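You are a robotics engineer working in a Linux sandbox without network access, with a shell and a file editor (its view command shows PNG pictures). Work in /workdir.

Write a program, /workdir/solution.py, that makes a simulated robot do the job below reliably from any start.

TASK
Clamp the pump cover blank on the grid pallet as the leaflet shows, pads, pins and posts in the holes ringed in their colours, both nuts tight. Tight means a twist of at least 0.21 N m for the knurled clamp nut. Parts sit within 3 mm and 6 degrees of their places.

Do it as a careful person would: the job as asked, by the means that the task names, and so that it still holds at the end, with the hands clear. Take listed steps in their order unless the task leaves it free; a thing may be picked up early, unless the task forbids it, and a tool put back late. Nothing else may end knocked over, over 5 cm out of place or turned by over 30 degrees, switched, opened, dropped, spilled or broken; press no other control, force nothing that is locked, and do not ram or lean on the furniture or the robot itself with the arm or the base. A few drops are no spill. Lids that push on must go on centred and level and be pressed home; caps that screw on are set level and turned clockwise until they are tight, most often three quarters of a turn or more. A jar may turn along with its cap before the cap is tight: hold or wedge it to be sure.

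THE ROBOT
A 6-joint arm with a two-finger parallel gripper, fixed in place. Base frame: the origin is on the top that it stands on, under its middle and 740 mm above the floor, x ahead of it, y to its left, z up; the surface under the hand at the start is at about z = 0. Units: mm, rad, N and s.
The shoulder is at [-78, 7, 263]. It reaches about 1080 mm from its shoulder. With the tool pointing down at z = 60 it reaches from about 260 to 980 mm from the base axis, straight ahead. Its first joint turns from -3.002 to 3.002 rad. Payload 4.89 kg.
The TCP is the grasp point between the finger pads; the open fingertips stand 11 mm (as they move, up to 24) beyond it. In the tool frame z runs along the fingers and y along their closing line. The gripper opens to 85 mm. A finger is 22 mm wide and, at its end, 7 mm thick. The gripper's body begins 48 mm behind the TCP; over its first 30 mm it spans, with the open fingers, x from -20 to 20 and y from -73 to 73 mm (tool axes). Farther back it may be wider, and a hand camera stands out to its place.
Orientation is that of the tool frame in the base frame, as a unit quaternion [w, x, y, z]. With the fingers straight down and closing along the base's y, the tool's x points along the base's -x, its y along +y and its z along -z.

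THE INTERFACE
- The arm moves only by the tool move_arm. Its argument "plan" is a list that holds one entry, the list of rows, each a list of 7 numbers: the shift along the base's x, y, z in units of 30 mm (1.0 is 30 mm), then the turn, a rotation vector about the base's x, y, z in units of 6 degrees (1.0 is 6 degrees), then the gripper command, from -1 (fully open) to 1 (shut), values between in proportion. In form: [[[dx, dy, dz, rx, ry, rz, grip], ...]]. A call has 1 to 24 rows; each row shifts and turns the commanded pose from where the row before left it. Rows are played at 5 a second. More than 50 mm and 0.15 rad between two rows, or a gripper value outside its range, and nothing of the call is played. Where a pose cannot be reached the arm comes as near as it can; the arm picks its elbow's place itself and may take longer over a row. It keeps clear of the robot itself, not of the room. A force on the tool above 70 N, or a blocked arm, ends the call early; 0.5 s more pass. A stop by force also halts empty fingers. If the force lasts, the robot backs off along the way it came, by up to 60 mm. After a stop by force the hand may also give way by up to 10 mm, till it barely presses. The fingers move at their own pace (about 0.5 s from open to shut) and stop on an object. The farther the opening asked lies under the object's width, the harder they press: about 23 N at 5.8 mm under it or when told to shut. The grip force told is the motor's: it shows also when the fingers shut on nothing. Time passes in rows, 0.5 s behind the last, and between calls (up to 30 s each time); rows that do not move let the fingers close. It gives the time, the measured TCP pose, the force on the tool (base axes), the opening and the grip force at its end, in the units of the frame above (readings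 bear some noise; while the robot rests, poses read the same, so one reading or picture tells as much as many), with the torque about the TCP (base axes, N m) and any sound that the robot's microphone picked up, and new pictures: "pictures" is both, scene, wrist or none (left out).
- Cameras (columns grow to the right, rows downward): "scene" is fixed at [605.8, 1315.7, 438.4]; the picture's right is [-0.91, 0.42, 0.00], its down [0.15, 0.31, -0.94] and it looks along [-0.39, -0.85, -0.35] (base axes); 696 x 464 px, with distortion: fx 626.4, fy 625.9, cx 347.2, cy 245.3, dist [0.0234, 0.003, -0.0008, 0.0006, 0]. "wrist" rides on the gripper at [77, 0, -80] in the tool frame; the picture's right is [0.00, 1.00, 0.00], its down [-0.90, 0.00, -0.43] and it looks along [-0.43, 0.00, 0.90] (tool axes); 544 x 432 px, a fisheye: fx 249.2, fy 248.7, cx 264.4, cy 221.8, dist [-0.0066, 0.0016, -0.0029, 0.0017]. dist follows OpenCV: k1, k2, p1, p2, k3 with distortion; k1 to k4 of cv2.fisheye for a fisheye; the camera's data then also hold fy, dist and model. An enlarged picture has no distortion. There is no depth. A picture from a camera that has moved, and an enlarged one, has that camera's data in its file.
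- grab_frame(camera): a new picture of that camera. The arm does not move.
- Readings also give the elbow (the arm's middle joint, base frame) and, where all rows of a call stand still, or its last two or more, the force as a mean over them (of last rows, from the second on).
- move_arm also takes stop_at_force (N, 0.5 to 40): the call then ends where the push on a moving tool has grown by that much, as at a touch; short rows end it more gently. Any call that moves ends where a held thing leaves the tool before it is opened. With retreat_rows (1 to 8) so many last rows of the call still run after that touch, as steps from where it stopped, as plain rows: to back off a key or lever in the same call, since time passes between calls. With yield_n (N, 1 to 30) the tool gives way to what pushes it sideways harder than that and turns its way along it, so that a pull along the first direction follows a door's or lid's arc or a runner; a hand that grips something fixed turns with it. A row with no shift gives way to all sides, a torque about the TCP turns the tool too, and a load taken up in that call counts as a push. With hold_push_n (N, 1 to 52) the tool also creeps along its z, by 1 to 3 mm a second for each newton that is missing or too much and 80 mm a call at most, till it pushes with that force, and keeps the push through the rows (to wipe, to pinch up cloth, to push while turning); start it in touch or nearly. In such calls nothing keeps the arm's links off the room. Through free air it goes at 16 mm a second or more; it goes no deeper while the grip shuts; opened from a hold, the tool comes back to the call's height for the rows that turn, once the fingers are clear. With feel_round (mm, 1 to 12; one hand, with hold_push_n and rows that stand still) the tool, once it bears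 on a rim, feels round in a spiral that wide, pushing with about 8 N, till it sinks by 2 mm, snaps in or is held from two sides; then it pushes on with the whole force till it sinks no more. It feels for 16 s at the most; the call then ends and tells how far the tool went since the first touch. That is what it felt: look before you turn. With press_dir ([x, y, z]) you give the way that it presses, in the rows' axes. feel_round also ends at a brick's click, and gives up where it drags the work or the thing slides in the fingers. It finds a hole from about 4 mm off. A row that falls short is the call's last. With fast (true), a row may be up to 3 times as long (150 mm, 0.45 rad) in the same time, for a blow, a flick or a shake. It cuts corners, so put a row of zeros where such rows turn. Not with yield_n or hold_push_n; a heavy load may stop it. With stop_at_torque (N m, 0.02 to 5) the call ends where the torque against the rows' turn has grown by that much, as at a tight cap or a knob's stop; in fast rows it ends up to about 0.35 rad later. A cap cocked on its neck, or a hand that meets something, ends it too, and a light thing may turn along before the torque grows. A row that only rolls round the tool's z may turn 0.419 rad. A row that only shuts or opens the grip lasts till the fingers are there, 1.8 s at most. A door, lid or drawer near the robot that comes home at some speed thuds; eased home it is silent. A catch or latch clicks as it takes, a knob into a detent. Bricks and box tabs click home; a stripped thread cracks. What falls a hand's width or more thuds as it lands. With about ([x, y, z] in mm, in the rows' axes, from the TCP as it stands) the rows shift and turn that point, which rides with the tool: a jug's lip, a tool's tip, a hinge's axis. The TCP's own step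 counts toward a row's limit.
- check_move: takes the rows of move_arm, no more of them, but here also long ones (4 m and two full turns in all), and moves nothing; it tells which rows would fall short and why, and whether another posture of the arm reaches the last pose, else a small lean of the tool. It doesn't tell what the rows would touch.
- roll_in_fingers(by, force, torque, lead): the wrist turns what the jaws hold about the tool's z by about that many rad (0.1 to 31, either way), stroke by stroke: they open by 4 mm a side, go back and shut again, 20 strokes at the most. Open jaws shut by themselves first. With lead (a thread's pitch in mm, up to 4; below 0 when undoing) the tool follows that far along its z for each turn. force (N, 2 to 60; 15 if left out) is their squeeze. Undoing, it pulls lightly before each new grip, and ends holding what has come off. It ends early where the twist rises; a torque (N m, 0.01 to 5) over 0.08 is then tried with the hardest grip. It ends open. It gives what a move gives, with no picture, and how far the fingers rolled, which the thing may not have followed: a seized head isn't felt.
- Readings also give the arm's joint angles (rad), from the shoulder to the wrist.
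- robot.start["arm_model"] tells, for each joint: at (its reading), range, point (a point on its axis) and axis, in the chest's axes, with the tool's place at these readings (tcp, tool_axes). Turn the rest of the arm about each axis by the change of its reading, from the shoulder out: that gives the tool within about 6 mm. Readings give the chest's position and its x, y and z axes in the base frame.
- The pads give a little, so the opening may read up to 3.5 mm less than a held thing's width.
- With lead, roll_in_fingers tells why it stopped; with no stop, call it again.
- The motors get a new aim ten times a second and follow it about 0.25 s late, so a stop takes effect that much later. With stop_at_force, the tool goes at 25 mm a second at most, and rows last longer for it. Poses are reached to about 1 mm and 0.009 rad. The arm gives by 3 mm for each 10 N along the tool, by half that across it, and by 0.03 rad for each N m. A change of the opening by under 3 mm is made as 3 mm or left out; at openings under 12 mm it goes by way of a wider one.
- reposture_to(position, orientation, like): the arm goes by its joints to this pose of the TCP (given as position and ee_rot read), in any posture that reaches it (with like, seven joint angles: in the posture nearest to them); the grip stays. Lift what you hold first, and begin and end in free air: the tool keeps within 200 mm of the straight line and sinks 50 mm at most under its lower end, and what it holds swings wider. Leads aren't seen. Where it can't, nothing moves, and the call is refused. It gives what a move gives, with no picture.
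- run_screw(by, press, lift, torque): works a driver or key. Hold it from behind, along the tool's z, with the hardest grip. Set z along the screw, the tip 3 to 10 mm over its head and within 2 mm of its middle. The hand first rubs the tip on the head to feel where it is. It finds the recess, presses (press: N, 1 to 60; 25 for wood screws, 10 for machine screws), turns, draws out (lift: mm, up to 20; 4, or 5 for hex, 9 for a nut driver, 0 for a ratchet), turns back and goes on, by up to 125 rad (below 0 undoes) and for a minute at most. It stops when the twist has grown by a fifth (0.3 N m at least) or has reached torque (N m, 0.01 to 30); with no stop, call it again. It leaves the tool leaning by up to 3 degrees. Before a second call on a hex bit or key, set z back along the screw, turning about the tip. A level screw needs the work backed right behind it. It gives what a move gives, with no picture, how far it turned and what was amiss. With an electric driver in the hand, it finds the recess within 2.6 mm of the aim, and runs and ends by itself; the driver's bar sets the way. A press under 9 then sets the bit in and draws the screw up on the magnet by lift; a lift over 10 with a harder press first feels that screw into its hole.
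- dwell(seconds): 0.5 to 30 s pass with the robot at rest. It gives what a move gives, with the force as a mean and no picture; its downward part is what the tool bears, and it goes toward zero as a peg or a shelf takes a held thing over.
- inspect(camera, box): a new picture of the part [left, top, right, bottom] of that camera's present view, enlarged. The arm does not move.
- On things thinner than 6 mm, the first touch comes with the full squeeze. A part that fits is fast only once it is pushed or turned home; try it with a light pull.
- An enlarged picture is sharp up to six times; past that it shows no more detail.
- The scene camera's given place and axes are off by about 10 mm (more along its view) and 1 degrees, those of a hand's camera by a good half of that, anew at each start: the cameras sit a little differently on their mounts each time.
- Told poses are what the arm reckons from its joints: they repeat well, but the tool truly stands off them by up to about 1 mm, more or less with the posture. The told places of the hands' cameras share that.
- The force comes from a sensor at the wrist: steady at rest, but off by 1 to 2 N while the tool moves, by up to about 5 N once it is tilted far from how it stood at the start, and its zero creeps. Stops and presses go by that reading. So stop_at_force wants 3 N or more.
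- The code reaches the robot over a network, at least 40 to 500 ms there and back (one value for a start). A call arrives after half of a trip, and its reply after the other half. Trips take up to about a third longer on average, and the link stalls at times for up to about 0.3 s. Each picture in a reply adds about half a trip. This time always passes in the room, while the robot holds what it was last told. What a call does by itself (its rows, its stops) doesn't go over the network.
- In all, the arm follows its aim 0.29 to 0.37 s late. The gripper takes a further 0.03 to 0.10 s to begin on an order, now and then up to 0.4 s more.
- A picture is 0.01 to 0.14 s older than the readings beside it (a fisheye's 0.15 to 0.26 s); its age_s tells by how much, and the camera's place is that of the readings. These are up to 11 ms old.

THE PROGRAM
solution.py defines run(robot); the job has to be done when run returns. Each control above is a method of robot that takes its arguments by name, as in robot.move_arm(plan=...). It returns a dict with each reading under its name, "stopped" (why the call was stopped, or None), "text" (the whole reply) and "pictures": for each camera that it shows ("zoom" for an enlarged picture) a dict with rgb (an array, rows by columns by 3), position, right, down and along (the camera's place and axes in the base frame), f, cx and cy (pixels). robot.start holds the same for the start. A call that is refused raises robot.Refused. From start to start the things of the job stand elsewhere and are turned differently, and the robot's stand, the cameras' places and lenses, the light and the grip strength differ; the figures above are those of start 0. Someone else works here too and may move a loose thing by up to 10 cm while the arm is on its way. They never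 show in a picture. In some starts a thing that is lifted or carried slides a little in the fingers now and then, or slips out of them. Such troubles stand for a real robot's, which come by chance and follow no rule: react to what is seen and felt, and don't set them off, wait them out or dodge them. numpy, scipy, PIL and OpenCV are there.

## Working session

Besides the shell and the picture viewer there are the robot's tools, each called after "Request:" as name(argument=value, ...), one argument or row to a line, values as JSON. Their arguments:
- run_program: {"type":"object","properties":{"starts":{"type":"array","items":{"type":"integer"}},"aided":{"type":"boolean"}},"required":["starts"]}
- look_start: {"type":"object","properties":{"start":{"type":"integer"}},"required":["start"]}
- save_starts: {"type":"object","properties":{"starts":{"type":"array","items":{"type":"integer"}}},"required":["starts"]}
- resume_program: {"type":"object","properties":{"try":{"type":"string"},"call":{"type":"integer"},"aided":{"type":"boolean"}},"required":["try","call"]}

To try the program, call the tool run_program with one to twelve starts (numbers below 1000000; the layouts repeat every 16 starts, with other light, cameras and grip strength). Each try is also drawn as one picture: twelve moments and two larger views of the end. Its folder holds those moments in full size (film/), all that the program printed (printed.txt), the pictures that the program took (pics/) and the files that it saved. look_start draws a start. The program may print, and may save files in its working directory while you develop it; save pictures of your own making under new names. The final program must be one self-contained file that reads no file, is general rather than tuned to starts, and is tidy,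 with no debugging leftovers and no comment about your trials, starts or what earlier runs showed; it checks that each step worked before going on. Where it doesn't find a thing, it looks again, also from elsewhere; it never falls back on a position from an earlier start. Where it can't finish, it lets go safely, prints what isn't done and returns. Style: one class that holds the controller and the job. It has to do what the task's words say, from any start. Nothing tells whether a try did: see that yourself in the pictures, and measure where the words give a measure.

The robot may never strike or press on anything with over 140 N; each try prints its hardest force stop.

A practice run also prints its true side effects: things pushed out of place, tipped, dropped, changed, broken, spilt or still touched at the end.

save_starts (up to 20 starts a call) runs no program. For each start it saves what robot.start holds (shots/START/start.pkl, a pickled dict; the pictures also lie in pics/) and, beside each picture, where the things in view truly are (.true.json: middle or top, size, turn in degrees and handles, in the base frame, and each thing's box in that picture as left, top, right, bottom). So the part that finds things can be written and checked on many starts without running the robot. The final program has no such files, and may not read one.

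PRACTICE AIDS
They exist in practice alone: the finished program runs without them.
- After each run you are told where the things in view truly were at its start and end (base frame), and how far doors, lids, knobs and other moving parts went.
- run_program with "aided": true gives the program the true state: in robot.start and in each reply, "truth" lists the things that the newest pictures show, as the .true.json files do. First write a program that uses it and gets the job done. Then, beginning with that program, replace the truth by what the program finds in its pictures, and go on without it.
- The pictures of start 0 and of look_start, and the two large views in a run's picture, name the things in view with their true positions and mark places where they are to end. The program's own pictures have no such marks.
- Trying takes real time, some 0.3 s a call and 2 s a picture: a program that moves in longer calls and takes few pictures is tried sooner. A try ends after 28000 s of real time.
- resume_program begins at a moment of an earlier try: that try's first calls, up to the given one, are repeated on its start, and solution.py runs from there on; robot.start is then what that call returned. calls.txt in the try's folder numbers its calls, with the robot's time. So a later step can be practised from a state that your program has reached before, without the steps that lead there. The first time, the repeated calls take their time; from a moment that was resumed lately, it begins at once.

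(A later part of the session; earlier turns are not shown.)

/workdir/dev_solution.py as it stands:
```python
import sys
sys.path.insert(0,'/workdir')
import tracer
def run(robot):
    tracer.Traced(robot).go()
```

Request:
run_program(
  starts=[1010,1012,1013,1014,1015,1016,1017,1018,1019,1020,1021,1022],
)

```text
start 1010: the program ran to its end; ended at 1115 s after 413 calls; force stops 0; side effects: none; picture: runs/029_start1010/film.png
truly, at the start (base frame, mm): rest pad middle [460.0, -61.0, 16.0], turned -27.0 degrees; rest pad middle [725.0, -31.0, 16.0], turned 10.0 degrees; rest pad middle [654.0, -299.0, 16.0], turned -55.0 degrees; locating pin middle [514.0, -268.0, 24.0], turned 97.0 degrees; locating pin middle [598.0, -258.0, 24.0], turned -98.0 degrees; heel post middle [757.0, -273.0, 9.0], turned -13.0 degrees; heel post middle [806.0, -72.0, 26.0], turned 84.0 degrees; pump cover blank middle [270.0, -90.0, 17.0], turned -145.0 degrees; clamp arm middle [304.0, -316.0, 8.0], turned -159.0 degrees; thick washer middle [147.0, -437.0, 5.0], turned -24.0 degrees; clamp arm middle [166.0, -122.0, 8.0], turned -85.0 degrees; thick washer middle [294.0, -231.0, 5.0], turned -166.0 degrees; knurled clamp nut middle [552.0, -316.0, 7.0], turned -69.0 degrees; knurled clamp nut middle [195.0, -271.0, 7.0], turned 156.0 degrees; grid pallet middle [500.0, -172.0, 42.0], turned 180.0 degrees; pallet leaflet middle [543.0, -476.0, 133.0], turned 178.0 degrees
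truly, at the end (base frame, mm): rest pad middle [535.0, -139.0, 22.0], turned -28.0 degrees; rest pad middle [465.0, -174.0, 22.0], turned -95.0 degrees; rest pad middle [535.0, -210.0, 22.0], turned -71.0 degrees; locating pin middle [465.0, -139.0, 30.0], turned -38.0 degrees; heel post middle [395.0, -174.0, 32.0], turned 144.0 degrees; heel post middle [605.0, -175.0, 32.0], turned 84.0 degrees; pump cover blank middle [501.0, -175.0, 55.0], turned 180.0 degrees; clamp arm middle [576.0, -174.0, 58.0], turned 0.0 degrees; thick washer middle [430.0, -174.0, 71.0], turned 19.0 degrees; clamp arm middle [424.0, -174.0, 58.0], turned 179.0 degrees; thick washer middle [570.0, -175.0, 71.0], turned -136.0 degrees; knurled clamp nut middle [570.0, -175.0, 83.0], turned 145.0 degrees; knurled clamp nut middle [430.0, -174.0, 83.0], turned 24.0 degrees; grid pallet middle [500.0, -171.0, 42.0], turned 180.0 degrees; pallet leaflet middle [543.0, -476.0, 133.0], turned 178.0 degrees
The blank is clamped and both nuts are tight.

start 1012: the program ran to its end; ended at 1176 s after 471 calls; force stops 0; side effects: none; picture: runs/029_start1012/film.png
truly, at the start (base frame, mm): rest pad middle [647.0, 240.0, 16.0], turned 159.0 degrees; rest pad middle [625.0, 156.0, 16.0], turned -54.0 degrees; rest pad middle [755.0, 503.0, 16.0], turned -127.0 degrees; locating pin middle [610.0, 528.0, 24.0], turned 174.0 degrees; locating pin middle [788.0, 292.0, 24.0], turned 168.0 degrees; heel post middle [673.0, 195.0, 26.0], turned 157.0 degrees; heel post middle [681.0, 265.0, 26.0], turned -160.0 degrees; pump cover blank middle [197.0, 128.0, 17.0], turned -115.0 degrees; clamp arm middle [326.0, -23.0, 8.0], turned 77.0 degrees; thick washer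 middle [370.0, 299.0, 5.0], turned -165.0 degrees; clamp arm middle [174.0, -141.0, 8.0], turned -127.0 degrees; thick washer middle [589.0, 123.0, 5.0], turned -178.0 degrees; knurled clamp nut middle [289.0, -169.0, 7.0], turned -89.0 degrees; knurled clamp nut middle [396.0, -74.0, 7.0], turned 148.0 degrees; pallet leaflet middle [661.0, -41.0, 133.0], turned -141.0 degrees; grid pallet middle [440.0, 196.0, 42.0], turned -135.0 degrees
truly, at the end (base frame, mm): rest pad middle [442.0, 244.0, 22.0], turned 159.0 degrees; rest pad middle [491.0, 195.0, 22.0], turned -84.0 degrees; rest pad middle [417.0, 170.0, 22.0], turned -113.0 degrees; locating pin middle [392.0, 195.0, 30.0], turned 69.0 degrees; heel post middle [516.0, 269.0, 32.0], turned -173.0 degrees; heel post middle [367.0, 121.0, 32.0], turned -162.0 degrees; pump cover blank middle [442.0, 195.0, 55.0], turned -135.0 degrees; clamp arm middle [495.0, 248.0, 58.0], turned 45.0 degrees; thick washer middle [392.0, 145.0, 71.0], turned 165.0 degrees; clamp arm middle [388.0, 141.0, 58.0], turned -135.0 degrees; thick washer middle [491.0, 244.0, 71.0], turned -162.0 degrees; knurled clamp nut middle [392.0, 145.0, 83.0], turned 145.0 degrees; knurled clamp nut middle [491.0, 244.0, 83.0], turned 23.0 degrees; grid pallet middle [439.0, 197.0, 42.0], turned -135.0 degrees; pallet leaflet middle [661.0, -41.0, 133.0], turned -141.0 degrees; pin holder middle [644.0, 360.0, 9.0], turned -135.0 degrees
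Setback with the post: a move ended early: stopped in row 6: the held thing left the tool; the commanded pose is now the measured one.
Setback with the arm: the fingers did not get the arm.
Setback with the washer: the washer does not show in its seat.
Setback with the washer: the washer lies otherwise than it seemed.
The blank is clamped and both nuts are tight.

start 1013: the program ran to its end; ended at 1272 s after 373 calls; force stops 0; side effects: none; picture: runs/029_start1013/film.png
truly, at the start (base frame, mm): rest pad middle [294.0, -391.0, 16.0], turned 110.0 degrees; rest pad middle [353.0, -392.0, 16.0], turned -106.0 degrees; rest pad middle [298.0, -251.0, 16.0], turned -55.0 degrees; locating pin middle [316.0, -175.0, 24.0], turned -83.0 degrees; locating pin middle [58.0, -480.0, 24.0], turned -102.0 degrees; heel post middle [37.0, -524.0, 26.0], turned -121.0 degrees; heel post middle [301.0, -136.0, 26.0], turned -159.0 degrees; pump cover blank middle [176.0, -710.0, 17.0], turned -111.0 degrees; clamp arm middle [88.0, -808.0, 8.0], turned 4.0 degrees; thick washer middle [164.0, -893.0, 5.0], turned -166.0 degrees; clamp arm middle [328.0, -778.0, 8.0], turned 73.0 degrees; thick washer middle [292.0, -515.0, 5.0], turned -102.0 degrees; knurled clamp nut middle [343.0, -590.0, 7.0], turned 27.0 degrees; knurled clamp nut middle [383.0, -839.0, 7.0], turned 0.0 degrees; grid pallet middle [172.0, -500.0, 42.0], turned -90.0 degrees; pallet leaflet middle [501.0, -456.0, 133.0], turned -87.0 degrees
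truly, at the end (base frame, mm): rest pad middle [140.0, -465.0, 22.0], turned -136.0 degrees; rest pad middle [175.0, -535.0, 22.0], turned -25.0 degrees; locating pin middle [140.0, -535.0, 30.0], turned -49.0 degrees; heel post middle [176.0, -605.0, 32.0], turned 149.0 degrees; heel post middle [175.0, -395.0, 32.0], turned -113.0 degrees; pump cover blank middle [175.0, -499.0, 55.0], turned -90.0 degrees; clamp arm middle [175.0, -576.0, 58.0], turned -89.0 degrees; thick washer middle [175.0, -570.0, 71.0], turned -165.0 degrees; clamp arm middle [176.0, -423.0, 58.0], turned 91.0 degrees; thick washer middle [176.0, -430.0, 71.0], turned -118.0 degrees; knurled clamp nut middle [175.0, -430.0, 83.0], turned -154.0 degrees; knurled clamp nut middle [175.0, -570.0, 83.0], turned 166.0 degrees; grid pallet middle [172.0, -500.0, 42.0], turned -90.0 degrees; pallet leaflet middle [501.0, -456.0, 133.0], turned -87.0 degrees; pin holder middle [200.0, -240.0, 9.0], turned -90.0 degrees
The blank is clamped and both nuts are tight.

start 1014: the program ran to its end; ended at 1055 s after 363 calls; force stops 0; side effects: none; picture: runs/029_start1014/film.png
truly, at the start (base frame, mm): rest pad middle [604.0, -211.0, 16.0], turned -73.0 degrees; rest pad middle [723.0, -363.0, 16.0], turned -41.0 degrees; rest pad middle [740.0, 32.0, 16.0], turned -14.0 degrees; locating pin middle [764.0, -278.0, 24.0], turned 108.0 degrees; locating pin middle [863.0, -75.0, 24.0], turned -77.0 degrees; heel post middle [717.0, -265.0, 26.0], turned 156.0 degrees; heel post middle [561.0, -275.0, 26.0], turned 112.0 degrees; pump cover blank middle [234.0, -136.0, 17.0], turned 153.0 degrees; clamp arm middle [382.0, -257.0, 8.0], turned -39.0 degrees;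 thick washer middle [418.0, -30.0, 5.0], turned -120.0 degrees; clamp arm middle [93.0, -290.0, 8.0], turned 11.0 degrees; thick washer middle [315.0, -255.0, 5.0], turned -22.0 degrees; knurled clamp nut middle [524.0, -222.0, 7.0], turned -119.0 degrees; knurled clamp nut middle [459.0, -257.0, 7.0], turned -97.0 degrees; grid pallet middle [500.0, -122.0, 42.0], turned 180.0 degrees; pallet leaflet middle [443.0, -418.0, 133.0], turned 177.0 degrees
truly, at the end (base frame, mm): rest pad middle [535.0, -90.0, 22.0], turned -30.0 degrees; locating pin middle [465.0, -90.0, 30.0], turned -33.0 degrees; heel post middle [395.0, -124.0, 32.0], turned 141.0 degrees; heel post middle [605.0, -125.0, 32.0], turned 115.0 degrees; pump cover blank middle [501.0, -124.0, 55.0], turned -180.0 degrees; clamp arm middle [576.0, -125.0, 58.0], turned 0.0 degrees; thick washer middle [570.0, -125.0, 71.0], turned -120.0 degrees; clamp arm middle [424.0, -125.0, 58.0], turned 180.0 degrees; thick washer middle [430.0, -125.0, 71.0], turned 7.0 degrees; knurled clamp nut middle [430.0, -124.0, 83.0], turned 72.0 degrees; knurled clamp nut middle [570.0, -125.0, 83.0], turned -128.0 degrees; grid pallet middle [500.0, -122.0, 42.0], turned 180.0 degrees; pallet leaflet middle [443.0, -418.0, 133.0], turned 177.0 degrees; pin holder middle [760.0, -150.0, 9.0], turned 180.0 degrees
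The blank is clamped and both nuts are tight.

start 1015: the program ran to its end; ended at 1059 s after 403 calls; force stops 0; side effects: none; picture: runs/029_start1015/film.png
truly, at the start (base frame, mm): rest pad middle [737.0, -157.0, 16.0], turned -45.0 degrees; rest pad middle [600.0, -361.0, 16.0], turned -59.0 degrees; rest pad middle [693.0, -135.0, 16.0], turned -168.0 degrees; locating pin middle [486.0, -323.0, 24.0], turned 91.0 degrees; locating pin middle [587.0, -310.0, 24.0], turned 115.0 degrees; heel post middle [795.0, -163.0, 26.0], turned 149.0 degrees; heel post middle [645.0, -179.0, 26.0], turned 21.0 degrees; pump cover blank middle [210.0, -141.0, 17.0], turned 164.0 degrees; clamp arm middle [76.0, -262.0, 8.0], turned -65.0 degrees; thick washer middle [464.0, -365.0, 5.0], turned 173.0 degrees; clamp arm middle [146.0, -458.0, 8.0], turned 102.0 degrees; thick washer middle [307.0, -338.0, 5.0], turned 99.0 degrees; knurled clamp nut middle [256.0, -247.0, 7.0], turned 178.0 degrees; knurled clamp nut middle [195.0, -350.0, 7.0], turned -168.0 degrees; grid pallet middle [450.0, -222.0, 42.0], turned 180.0 degrees; pin holder middle [710.0, -250.0, 9.0], turned 180.0 degrees
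truly, at the end (base frame, mm): rest pad middle [485.0, -189.0, 22.0], turned -59.0 degrees; rest pad middle [415.0, -224.0, 22.0], turned -28.0 degrees; locating pin middle [415.0, -189.0, 30.0], turned 151.0 degrees; heel post middle [345.0, -224.0, 32.0], turned 119.0 degrees; heel post middle [555.0, -224.0, 32.0], turned 6.0 degrees; pump cover blank middle [450.0, -224.0, 55.0], turned 180.0 degrees; clamp arm middle [374.0, -224.0, 58.0], turned -179.0 degrees; thick washer middle [380.0, -224.0, 71.0], turned 173.0 degrees; clamp arm middle [526.0, -225.0, 58.0], turned 0.0 degrees; thick washer middle [520.0, -224.0, 71.0], turned 129.0 degrees; knurled clamp nut middle [520.0, -224.0, 83.0], turned 151.0 degrees; knurled clamp nut middle [380.0, -224.0, 83.0], turned 55.0 degrees; grid pallet middle [450.0, -221.0, 42.0], turned 180.0 degrees; pallet leaflet middle [443.0, -554.0, 133.0], turned -176.0 degrees; pin holder middle [710.0, -250.0, 9.0], turned 180.0 degrees
Setback with the pad: the fingers did not get the pad.
Setback with the pad: the fingers did not get the pad.
The blank is clamped and both nuts are tight.

start 1016: the program ran to its end; ended at 1208 s after 473 calls; force stops 0; side effects: none; picture: runs/029_start1016/film.png
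truly, at the start (base frame, mm): rest pad middle [404.0, 337.0, 16.0], turned 3.0 degrees; rest pad middle [565.0, 332.0, 10.0], turned 45.0 degrees; rest pad middle [440.0, -11.0, 16.0], turned -107.0 degrees; locating pin middle [668.0, 175.0, 24.0], turned -119.0 degrees; locating pin middle [330.0, 259.0, 24.0], turned -118.0 degrees; heel post middle [615.0, 151.0, 26.0], turned 35.0 degrees; heel post middle [549.0, 8.0, 26.0], turned -109.0 degrees; pump cover blank middle [247.0, -44.0, 17.0], turned -150.0 degrees; clamp arm middle [415.0, -80.0, 8.0], turned -49.0 degrees; thick washer middle [380.0, -129.0, 5.0], turned -94.0 degrees; clamp arm middle [196.0, -173.0, 8.0], turned -14.0 degrees; thick washer middle [334.0, -245.0, 5.0], turned -45.0 degrees; knurled clamp nut middle [279.0, 178.0, 7.0], turned 49.0 degrees; knurled clamp nut middle [327.0, -185.0, 7.0], turned -157.0 degrees; grid pallet middle [440.0, 126.0, 42.0], turned -135.0 degrees; pallet leaflet middle [646.0, -80.0, 133.0], turned -135.0 degrees
truly, at the end (base frame, mm): rest pad middle [441.0, 174.0, 22.0], turned -27.0 degrees; rest pad middle [416.0, 100.0, 22.0], turned -151.0 degrees; locating pin middle [392.0, 124.0, 30.0], turned -74.0 degrees; heel post middle [515.0, 199.0, 32.0], turned 65.0 degrees; heel post middle [367.0, 50.0, 32.0], turned -78.0 degrees; pump cover blank middle [441.0, 124.0, 55.0], turned -135.0 degrees; clamp arm middle [495.0, 178.0, 58.0], turned 45.0 degrees; thick washer middle [490.0, 173.0, 71.0], turned -50.0 degrees; clamp arm middle [387.0, 71.0, 58.0], turned -135.0 degrees; thick washer middle [392.0, 75.0, 71.0], turned 3.0 degrees; knurled clamp nut middle [392.0, 75.0, 83.0], turned -112.0 degrees; knurled clamp nut middle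 [491.0, 174.0, 83.0], turned 90.0 degrees; grid pallet middle [439.0, 126.0, 42.0], turned -135.0 degrees; pallet leaflet middle [646.0, -80.0, 133.0], turned -135.0 degrees; pin holder middle [650.0, 307.0, 9.0], turned -133.0 degrees
Setback with the pad: a move ended early: stopped in row 11: the held thing left the tool; the commanded pose is now the measured one.
Setback with the washer: the fingers did not get the washer.
The blank is clamped and both nuts are tight.

start 1017: the program ran to its end; ended at 1117 s after 375 calls; force stops 1, the hardest at 70 N; side effects: none; picture: runs/029_start1017/film.png
truly, at the start (base frame, mm): rest pad middle [786.0, 248.0, 16.0], turned -4.0 degrees; rest pad middle [579.0, 64.0, 16.0], turned 155.0 degrees; rest pad middle [481.0, 28.0, 16.0], turned 20.0 degrees; locating pin middle [528.0, 74.0, 24.0], turned 63.0 degrees; locating pin middle [651.0, 89.0, 24.0], turned 114.0 degrees; heel post middle [403.0, 293.0, 26.0], turned 84.0 degrees; heel post middle [707.0, 316.0, 26.0], turned 168.0 degrees; pump cover blank middle [251.0, -115.0, 17.0], turned -137.0 degrees; clamp arm middle [374.0, -267.0, 8.0], turned -169.0 degrees; thick washer middle [366.0, -125.0, 5.0], turned -167.0 degrees; clamp arm middle [171.0, -240.0, 8.0], turned -45.0 degrees; thick washer middle [559.0, -2.0, 5.0], turned 119.0 degrees; knurled clamp nut middle [238.0, -239.0, 7.0], turned -31.0 degrees; knurled clamp nut middle [389.0, -82.0, 7.0], turned 140.0 degrees; pin holder middle [608.0, 254.0, 9.0], turned -135.0 degrees
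truly, at the end (base frame, mm): rest pad middle [381.0, 64.0, 22.0], turned 41.0 degrees; rest pad middle [406.0, 138.0, 22.0], turned 170.0 degrees; locating pin middle [430.0, 64.0, 30.0], turned 64.0 degrees; locating pin middle [356.0, 89.0, 30.0], turned 39.0 degrees; heel post middle [480.0, 163.0, 32.0], turned 129.0 degrees; heel post middle [332.0, 15.0, 32.0], turned 153.0 degrees; pump cover blank middle [405.0, 90.0, 55.0], turned -135.0 degrees; clamp arm middle [460.0, 143.0, 58.0], turned 45.0 degrees; thick washer middle [356.0, 39.0, 71.0], turned -137.0 degrees; clamp arm middle [352.0, 35.0, 58.0], turned -135.0 degrees; thick washer middle [456.0, 138.0, 71.0], turned 134.0 degrees; knurled clamp nut middle [356.0, 39.0, 83.0], turned -133.0 degrees; knurled clamp nut middle [455.0, 138.0, 83.0], turned -5.0 degrees; grid pallet middle [404.0, 91.0, 42.0], turned -135.0 degrees; pallet leaflet middle [624.0, -133.0, 133.0], turned -135.0 degrees; pin holder middle [608.0, 254.0, 9.0], turned -135.0 degrees
Setback with the arm: a move ended early: stopped in row 9: the held thing left the tool; the commanded pose is now the measured one.
The blank is clamped and both nuts are tight.

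start 1018: the program ran to its end; ended at 1056 s after 379 calls; force stops 0; side effects: none; picture: runs/029_start1018/film.png
truly, at the start (base frame, mm): rest pad middle [856.0, -55.0, 16.0], turned 108.0 degrees; rest pad middle [553.0, -305.0, 16.0], turned -97.0 degrees; rest pad middle [594.0, -331.0, 16.0], turned -20.0 degrees; locating pin middle [610.0, -274.0, 24.0], turned 93.0 degrees; locating pin middle [635.0, -310.0, 24.0], turned -105.0 degrees; heel post middle [771.0, -13.0, 26.0], turned 133.0 degrees; heel post middle [542.0, -259.0, 26.0], turned 113.0 degrees; pump cover blank middle [279.0, -96.0, 17.0], turned 167.0 degrees; clamp arm middle [168.0, -70.0, 8.0], turned -98.0 degrees; thick washer middle [424.0, -290.0, 5.0], turned -68.0 degrees; clamp arm middle [201.0, -427.0, 8.0], turned -131.0 degrees; thick washer middle [483.0, -62.0, 5.0], turned 92.0 degrees; knurled clamp nut middle [478.0, -286.0, 7.0], turned 133.0 degrees; knurled clamp nut middle [265.0, -232.0, 7.0], turned 171.0 degrees; grid pallet middle [500.0, -172.0, 42.0], turned 180.0 degrees; pin holder middle [760.0, -200.0, 9.0], turned 180.0 degrees
truly, at the end (base frame, mm): rest pad middle [465.0, -174.0, 22.0], turned 18.0 degrees; rest pad middle [535.0, -139.0, 22.0], turned 25.0 degrees; locating pin middle [465.0, -139.0, 30.0], turned -47.0 degrees; heel post middle [395.0, -174.0, 32.0], turned 118.0 degrees; heel post middle [605.0, -174.0, 32.0], turned 129.0 degrees; pump cover blank middle [500.0, -175.0, 55.0], turned -180.0 degrees; clamp arm middle [424.0, -174.0, 58.0], turned -180.0 degrees; thick washer middle [570.0, -174.0, 71.0], turned -54.0 degrees; clamp arm middle [576.0, -175.0, 58.0], turned 0.0 degrees; thick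 washer middle [430.0, -175.0, 71.0], turned 76.0 degrees; knurled clamp nut middle [570.0, -174.0, 83.0], turned -10.0 degrees; knurled clamp nut middle [430.0, -174.0, 83.0], turned 30.0 degrees; grid pallet middle [500.0, -171.0, 42.0], turned 180.0 degrees; pallet leaflet middle [467.0, -465.0, 133.0], turned 180.0 degrees; pin holder middle [760.0, -200.0, 9.0], turned 180.0 degrees
Setback with the nut: the fingers did not get the nut.
Setback with the nut: a move ended early: stopped in row 11: the held thing left the tool; the commanded pose is now the measured one.
The blank is clamped and both nuts are tight.

start 1019: the program ran to its end; ended at 1230 s after 448 calls; force stops 0; side effects: none; picture: runs/029_start1019/film.png
truly, at the start (base frame, mm): rest pad middle [886.0, -241.0, 16.0], turned -86.0 degrees; rest pad middle [578.0, 13.0, 16.0], turned 143.0 degrees; rest pad middle [729.0, -397.0, 16.0], turned -179.0 degrees; locating pin middle [781.0, -333.0, 24.0], turned 139.0 degrees; locating pin middle [636.0, -265.0, 24.0], turned -86.0 degrees; heel post middle [691.0, -37.0, 26.0], turned -142.0 degrees; heel post middle [286.0, -226.0, 26.0], turned 175.0 degrees; pump cover blank middle [232.0, -124.0, 17.0], turned -139.0 degrees; clamp arm middle [212.0, -280.0, 8.0], turned 88.0 degrees; thick washer middle [589.0, -292.0, 5.0], turned -131.0 degrees; clamp arm middle [81.0, -263.0, 8.0], turned -87.0 degrees; thick washer middle [449.0, -281.0, 5.0], turned 26.0 degrees; knurled clamp nut middle [198.0, -422.0, 7.0], turned 15.0 degrees; knurled clamp nut middle [133.0, -269.0, 7.0], turned -79.0 degrees; pallet leaflet middle [473.0, -479.0, 133.0], turned 178.0 degrees
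truly, at the end (base frame, mm): rest pad middle [465.0, -174.0, 22.0], turned -101.0 degrees; rest pad middle [535.0, -139.0, 22.0], turned 114.0 degrees; locating pin middle [466.0, -139.0, 30.0], turned 65.0 degrees; heel post middle [395.0, -174.0, 32.0], turned -157.0 degrees; heel post middle [605.0, -174.0, 32.0], turned -79.0 degrees; pump cover blank middle [501.0, -174.0, 55.0], turned 180.0 degrees; clamp arm middle [576.0, -175.0, 58.0], turned 0.0 degrees; thick washer middle [429.0, -174.0, 71.0], turned -131.0 degrees; clamp arm middle [424.0, -175.0, 58.0], turned -180.0 degrees; thick washer middle [569.0, -175.0, 71.0], turned 43.0 degrees; knurled clamp nut middle [570.0, -174.0, 83.0], turned 57.0 degrees; knurled clamp nut middle [430.0, -174.0, 83.0], turned -69.0 degrees; grid pallet middle [500.0, -171.0, 42.0], turned -180.0 degrees; pallet leaflet middle [473.0, -479.0, 133.0], turned 178.0 degrees; pin holder middle [760.0, -200.0, 9.0], turned 180.0 degrees
Setback with the nut: the nut has slid off the middle of the fingers.
The blank is clamped and both nuts are tight.

start 1020: the program ran to its end; ended at 1408 s after 402 calls; force stops 0; side effects: none; picture: runs/029_start1020/film.png
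truly, at the start (base frame, mm): rest pad middle [486.0, -101.0, 16.0], turned -134.0 degrees; rest pad middle [532.0, -309.0, 16.0], turned 58.0 degrees; rest pad middle [710.0, -367.0, 16.0], turned 18.0 degrees; locating pin middle [568.0, -380.0, 24.0], turned -115.0 degrees; locating pin middle [613.0, -118.0, 24.0], turned 163.0 degrees; heel post middle [549.0, -228.0, 13.0], turned -42.0 degrees; heel post middle [665.0, -384.0, 26.0], turned 13.0 degrees; pump cover blank middle [195.0, -220.0, 17.0], turned -169.0 degrees; clamp arm middle [101.0, -401.0, 8.0], turned 178.0 degrees; thick washer middle [321.0, -354.0, 5.0], turned 134.0 degrees; clamp arm middle [75.0, -239.0, 8.0], turned 167.0 degrees; thick washer middle [470.0, -354.0, 5.0], turned -118.0 degrees; knurled clamp nut middle [228.0, -380.0, 7.0], turned 169.0 degrees; knurled clamp nut middle [390.0, -324.0, 7.0], turned 147.0 degrees; grid pallet middle [400.0, -222.0, 42.0], turned 180.0 degrees; pin holder middle [660.0, -250.0, 9.0], turned 180.0 degrees
truly, at the end (base frame, mm): rest pad middle [435.0, -189.0, 22.0], turned -119.0 degrees; rest pad middle [435.0, -259.0, 22.0], turned 58.0 degrees; rest pad middle [365.0, -223.0, 22.0], turned -57.0 degrees; locating pin middle [365.0, -188.0, 30.0], turned -166.0 degrees; heel post middle [295.0, -224.0, 32.0], turned -98.0 degrees; heel post middle [505.0, -224.0, 32.0], turned 27.0 degrees; pump cover blank middle [400.0, -223.0, 55.0], turned 180.0 degrees; clamp arm middle [476.0, -225.0, 58.0], turned 0.0 degrees; thick washer middle [470.0, -223.0, 71.0], turned 164.0 degrees; clamp arm middle [324.0, -223.0, 58.0], turned -180.0 degrees; thick washer middle [330.0, -223.0, 71.0], turned -118.0 degrees; knurled clamp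 nut middle [330.0, -224.0, 83.0], turned 53.0 degrees; knurled clamp nut middle [470.0, -224.0, 83.0], turned -12.0 degrees; grid pallet middle [400.0, -221.0, 42.0], turned 180.0 degrees; pallet leaflet middle [375.0, -520.0, 133.0], turned 180.0 degrees; pin holder middle [660.0, -250.0, 9.0], turned 180.0 degrees
The blank is clamped and both nuts are tight.

start 1021: the program ran to its end; ended at 1089 s after 438 calls; force stops 0; side effects: none; picture: runs/029_start1021/film.png
truly, at the start (base frame, mm): rest pad middle [584.0, -69.0, 16.0], turned 12.0 degrees; rest pad middle [832.0, -269.0, 16.0], turned 61.0 degrees; rest pad middle [661.0, -352.0, 16.0], turned 147.0 degrees; locating pin middle [454.0, -126.0, 24.0], turned 132.0 degrees; locating pin middle [403.0, -387.0, 24.0], turned -69.0 degrees; heel post middle [576.0, -359.0, 26.0], turned 113.0 degrees; heel post middle [754.0, -334.0, 26.0], turned -29.0 degrees; pump cover blank middle [196.0, -178.0, 17.0], turned -147.0 degrees; clamp arm middle [83.0, -263.0, 8.0], turned -124.0 degrees; thick washer middle [373.0, -338.0, 5.0], turned 7.0 degrees; clamp arm middle [-52.0, -277.0, 8.0], turned -177.0 degrees; thick washer middle [220.0, -427.0, 5.0], turned 177.0 degrees; knurled clamp nut middle [492.0, -390.0, 7.0], turned -31.0 degrees; knurled clamp nut middle [203.0, -293.0, 7.0], turned -21.0 degrees; grid pallet middle [400.0, -222.0, 42.0], turned 180.0 degrees; pallet leaflet middle [467.0, -528.0, 133.0], turned -179.0 degrees
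truly, at the end (base frame, mm): rest pad middle [435.0, -189.0, 22.0], turned -18.0 degrees; rest pad middle [435.0, -259.0, 22.0], turned 31.0 degrees; rest pad middle [365.0, -224.0, 22.0], turned 132.0 degrees; locating pin middle [365.0, -189.0, 30.0], turned -168.0 degrees; heel post middle [505.0, -224.0, 32.0], turned 157.0 degrees; heel post middle [295.0, -223.0, 32.0], turned -27.0 degrees; pump cover blank middle [400.0, -223.0, 55.0], turned 180.0 degrees; clamp arm middle [324.0, -223.0, 58.0], turned 179.0 degrees; thick washer middle [470.0, -224.0, 71.0], turned 47.0 degrees; clamp arm middle [475.0, -224.0, 58.0], turned 0.0 degrees; thick washer middle [329.0, -224.0, 71.0], turned -153.0 degrees; knurled clamp nut middle [470.0, -224.0, 83.0], turned 174.0 degrees; knurled clamp nut middle [330.0, -224.0, 83.0], turned -158.0 degrees; grid pallet middle [400.0, -221.0, 42.0], turned 180.0 degrees; pallet leaflet middle [467.0, -528.0, 133.0], turned -179.0 degrees; pin holder middle [660.0, -250.0, 9.0], turned 180.0 degrees
Setback with the washer: a move ended early: stopped in row 10: the held thing left the tool; the commanded pose is now the measured one.
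The blank is clamped and both nuts are tight.

start 1022: the program ran to its end; ended at 1017 s after 369 calls; force stops 0; side effects: none; picture: runs/029_start1022/film.png
truly, at the start (base frame, mm): rest pad middle [465.0, -72.0, 16.0], turned 62.0 degrees; rest pad middle [477.0, -132.0, 16.0], turned -11.0 degrees; rest pad middle [832.0, -176.0, 16.0], turned -38.0 degrees; locating pin middle [752.0, -105.0, 24.0], turned -151.0 degrees; locating pin middle [568.0, -397.0, 24.0], turned 163.0 degrees; heel post middle [594.0, -303.0, 26.0], turned 162.0 degrees; heel post middle [602.0, -123.0, 26.0], turned 126.0 degrees; pump cover blank middle [219.0, -192.0, 17.0], turned 178.0 degrees; clamp arm middle [236.0, -298.0, 8.0], turned -89.0 degrees; thick washer middle [389.0, -356.0, 5.0], turned -104.0 degrees; clamp arm middle [7.0, -280.0, 8.0], turned 137.0 degrees; thick washer middle [537.0, -344.0, 5.0], turned 68.0 degrees; knurled clamp nut middle [130.0, -346.0, 7.0], turned 11.0 degrees; knurled clamp nut middle [224.0, -422.0, 7.0], turned 4.0 degrees; pallet leaflet middle [485.0, -544.0, 133.0], turned 178.0 degrees; grid pallet middle [450.0, -222.0, 42.0], turned 180.0 degrees
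truly, at the end (base frame, mm): rest pad middle [415.0, -224.0, 22.0], turned -42.0 degrees; rest pad middle [485.0, -189.0, 22.0], turned -11.0 degrees; locating pin middle [415.0, -189.0, 30.0], turned -120.0 degrees; heel post middle [555.0, -224.0, 32.0], turned 162.0 degrees; heel post middle [345.0, -224.0, 32.0], turned 111.0 degrees; pump cover blank middle [449.0, -224.0, 55.0], turned 180.0 degrees; clamp arm middle [526.0, -224.0, 58.0], turned 0.0 degrees; thick washer middle [380.0, -224.0, 71.0], turned -89.0 degrees; clamp arm middle [374.0, -224.0, 58.0], turned 180.0 degrees; thick washer middle [520.0, -224.0, 71.0], turned 83.0 degrees; knurled clamp nut middle [380.0, -224.0, 83.0], turned -70.0 degrees; knurled clamp nut middle [520.0, -224.0, 83.0], turned -123.0 degrees; grid pallet middle [450.0, -221.0, 42.0], turned 180.0 degrees; pallet leaflet middle [485.0, -544.0, 133.0], turned 178.0 degrees; pin holder middle [710.0, -250.0, 9.0], turned 180.0 degrees
The blank is clamped and both nuts are tight.
```

```bash
cd /workdir && ls runs/029_start1017 runs/029_start1017/film; ls runs/029_start1017/pics | wc -l; grep -v -E 'move_arm$|check_move$|inspect$|grab_frame$' runs/029_start1017/calls.txt | head -20; cat runs/029_start1017/printed.txt
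```

```text
runs/029_start1017:
calls.txt
film
film.png
pics
printed.txt
solution.py

runs/029_start1017/film:
00_0s.png
01_47s.png
02_77s.png
03_115s.png
04_169s.png
05_253s.png
06_317s.png
07_444s.png
08_550s.png
09_786s.png
10_962s.png
11_1117s.png
138
323 785.7 s roll_in_fingers
324 854.5 s roll_in_fingers
347 962.1 s roll_in_fingers
348 1024.5 s roll_in_fingers
349 1047.2 s roll_in_fingers
361 1080.4 s roll_in_fingers
371 1110.8 s roll_in_fingers
Setback with the arm: a move ended early: stopped in row 9: the held thing left the tool; the commanded pose is now the measured one.
The blank is clamped and both nuts are tight.
```

View /workdir/runs/029_start1017/film.png

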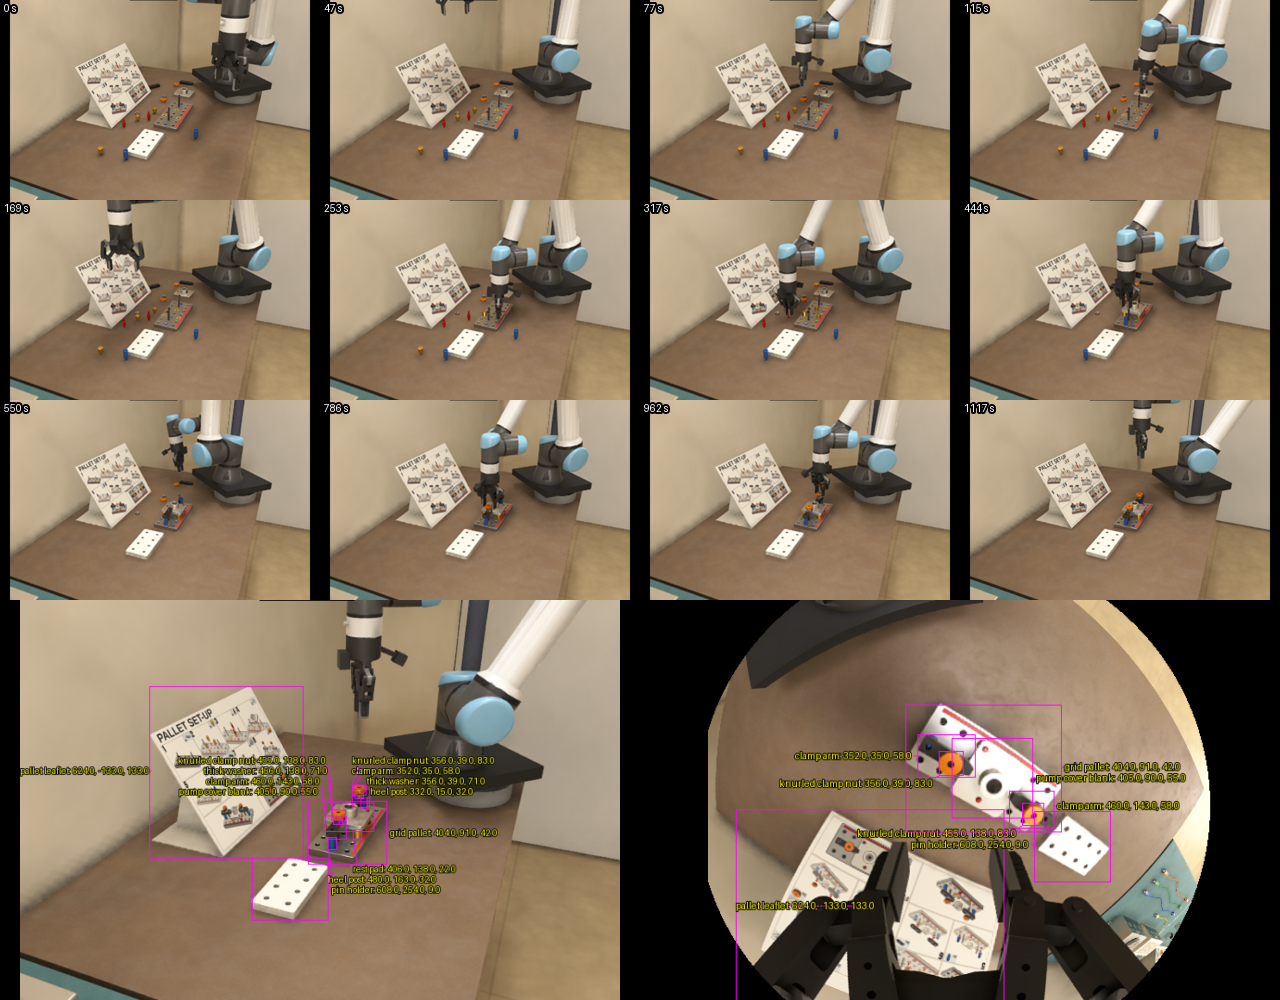

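```bash
cd /workdir && cp dev_solution.py solution.py && grep -B6 -A6 -E 'above 70|70 N' runs/021_start25/trace.txt | cut -c1-260
```

```text
[ 186    344s  237r]   fit pin pic39 m=0.87 moved [-0.32  0.53  0.07] [-0.    0.01  0.  ] err [ 0.2   1.15 -0.19] tilt 0
[ 188    350s  238r]   touch False left [0. 0. 0.] F [-0.9, -0.1, 0.5] w 28.3 
[ 189    352s  240r]   shut w 15.6 lean 0.0 at [528.1   75.43  40.57]
[ 193    358s  244r]   grip [0. 0. 0.] [0. 0. 0.] err [1.41 0.09 0.06] tilt 1
[ 193    358s  244r]   fit pallet pic40 m=0.82 moved [-0.02  0.09  0.01] [-0.   -0.    0.01] err [1.11 1.52 0.37] tilt 0
[ 195    363s  247r]   touch True left [-0.4  -1.25 16.  ] F [-1.2, -0.4, -0.4] w 15.6 e
[ 196    368s  253r]   TEXT [357.64  88.19  43.32] 15.6 ['stops so far: 1, the hardest at 70 N', 'stopped in row 5: the force on the tool passed its limit at 70 N (the readings are from after the stop); the commanded pose is now the measured one']
[ 196    368s  253r]   feel [  0.3    0.1  -12.95] stopped in row 5: the force on the tool passed its limit at 70 N (the readings are from after the stop); the commanded pose is now the measured one
[ 200    373s  257r]   fit pin pic41 m=0.83 moved [-0.16 -0.3   0.18] [0.05 0.07 0.  ] err [0.63 1.05 0.05] tilt 0
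[ 200    373s  257r] mount blank 
[ 205    381s  261r]   fit blank pic42 m=0.82 moved [-0.13 -0.66 -0.17] [-0.    0.    0.09] err [ 0.99  0.46 -0.22] tilt 0
[ 205    381s  261r]   fit blank pic42 m=0.32 moved [ 0.01 -0.45  0.01] [ 0.   -0.   -1.34] err [ 1.13  0.66 -0.04] tilt 0
[ 205    381s  261r]   fit blank pic42 m=0.59 moved [-0.11 -0.66 -0.17] [-0.    0.    0.11] err [ 1.01  0.46 -0.22] tilt 0
[ 205    381s  261r]   fit blank pic42 m=0.31 moved [ 0.03 -0.46  0.01] [ 0.   -0.   -1.06] err [ 1.15  0.65 -0.04] tilt 0
--
[ 504    894s  586r]   shut w 30.0 lean 0.0 at [526.7   26.85  26.44]
[ 508    898s  590r]   grip [0. 0. 0.] [0. 0. 0.] err [0.08 1.14 0.6 ] tilt 2
[ 508    898s  590r]   fit pallet pic80 m=0.82 moved [-0.16  0.   -0.01] [-0.   -0.    0.05] err [0.68 1.54 0.37] tilt 0
[ 510    902s  594r]   touch True left [-0.15 -0.5  12.29] F [-0.3, 0.7, 0.7] w 29.5 e
[ 513    908s  606r]   touch True left [ 0.  0. -5.] F [-0.7, 0.5, 0.4] w 29.5 e
[ 513    908s  606r]   tighten
[ 514    969s  684r]     TEXT [455.89 138.49 105.  ] 44.4 ['stops so far: 1, the hardest at 70 N', 'fingers rolled: 16.057']
[ 515   1029s  767r]     TEXT [455.59 138.38 101.49] 43.9 ['stops so far: 1, the hardest at 70 N', 'fingers rolled: 15.708']
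[ 516   1052s  795r]     TEXT [455.59 138.69 101.09] 43.9 ['stops so far: 1, the hardest at 70 N', 'fingers rolled: 0.559', 'stopped: the twist at the wrist rose to the torque asked for']
[ 516   1052s  795r]     z [455.59 138.69 101.09] ['stops so far: 1, the hardest at 70 N', 'fingers rolled: 0.559', 'stopped: the twist at the wrist rose to the torque asked for']
[ 520   1058s  798r]   fit nut pic81 m=0.90 moved [-0.27  0.66  0.08] [-0.08  0.06 -0.  ] err [0.08 1.57 1.45] tilt 0
[ 520   1058s  798r] mount nut 
[ 525   1067s  802r]   fit nut pic82 m=0.91 moved [-0.   -0.86  0.12] [-0.  0. -0.] err [1.39 0.79 1.38] tilt 0
[ 527   1072s  804r]   touch False left [0. 0. 0.] F [-0.5, 1.4, 0.3] w 42.0 
[ 528   1074s  805r]   shut w 29.2 lean 0.0 at [ 239.74 -238.63   26.24]
[ 532   1080s  810r]   grip [0. 0. 0.] [0. 0. 0.] err [ 0.31  0.45 -0.2 ] tilt 0
[ 532   1080s  810r]   fit pallet pic83 m=0.85 moved [-0.36 -0.05  0.01] [ 0.   -0.    0.04] err [0.32 0.49 0.38] tilt 0
[ 534   1084s  814r]   touch True left [ 0.11 -0.28 11.46] F [0.0, 0.6, 1.3] w 28.8 e
[ 537   1090s  828r]   touch True left [ 0.  0. -5.] F [-0.6, 0.7, -0.1] w 28.8 e
[ 537   1090s  828r]   tighten
[ 538   1152s  902r]     TEXT [356.27  39.78 103.57] 43.9 ['stops so far: 1, the hardest at 70 N', 'fingers rolled: 16.755']
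[ 539   1219s  995r]     TEXT [356.18  39.68  99.75] 43.9 ['stops so far: 1, the hardest at 70 N', 'fingers rolled: 14.591', 'stopped: the twist at the wrist rose to the torque asked for']
[ 539   1219s  995r]     z [356.18  39.68  99.75] ['stops so far: 1, the hardest at 70 N', 'fingers rolled: 14.591', 'stopped: the twist at the wrist rose to the torque asked for']
[ 543   1224s  999r]   fit nut pic84 m=0.90 moved [-0.29  0.03 -0.05] [ 0.04 -0.01 -0.  ] err [0.68 0.9  1.32] tilt 0
[ 543   1224s  999r] mount nut 
[ 543   1224s  999r]   retighten nut
[ 548   1234s 1003r]     fit nut pic85 m=0.89 moved [0.07 0.6  0.01] [-0.  0. -0.] err [1.02 1.5  1.38] tilt 0
[ 550   1239s 1004r]     touch False left [0. 0. 0.] F [0.0, 0.6, 0.4] w 42.0 
[ 550   1239s 1004r]     tighten
[ 551   1252s 1022r]       TEXT [455.69 138.99 103.9 ] 45.1 ['stops so far: 1, the hardest at 70 N', 'fingers rolled: 0.017', 'stopped: the twist at the wrist rose to the torque asked for']
[ 551   1252s 1022r]       z [455.69 138.99 103.9 ] ['stops so far: 1, the hardest at 70 N', 'fingers rolled: 0.017', 'stopped: the twist at the wrist rose to the torque asked for']
[ 553   1254s 1023r]   fit nut pic86 m=0.88 moved [ 0.36  0.52 -0.07] [-0.04  0.03  0.  ] err [1.31 1.42 1.31] tilt 0
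[ 553   1254s 1023r] mount nut 
[ 553   1254s 1023r]   retighten nut
[ 558   1260s 1026r]     fit nut pic87 m=0.92 moved [ 0.72  0.72 -0.  ] [-0.  0.  0.] err [1.4  1.63 1.32] tilt 0
[ 560   1266s 1028r]     touch False left [0. 0. 0.] F [-0.1, 1.0, 0.6] w 42.0 
[ 560   1266s 1028r]     tighten
[ 561   1278s 1045r]       TEXT [356.37  39.78 103.06] 43.9 ['stops so far: 1, the hardest at 70 N', 'fingers rolled: 0.017', 'stopped: the twist at the wrist rose to the torque asked for']
[ 561   1278s 1045r]       z [356.37  39.78 103.06] ['stops so far: 1, the hardest at 70 N', 'fingers rolled: 0.017', 'stopped: the twist at the wrist rose to the torque asked for']
[ 563   1280s 1046r]   fit nut pic88 m=0.90 moved [0.17 0.57 0.08] [-0.03  0.06  0.  ] err [1.14 0.45 1.45] tilt 0
[ 565   1283s 1047r] end
```

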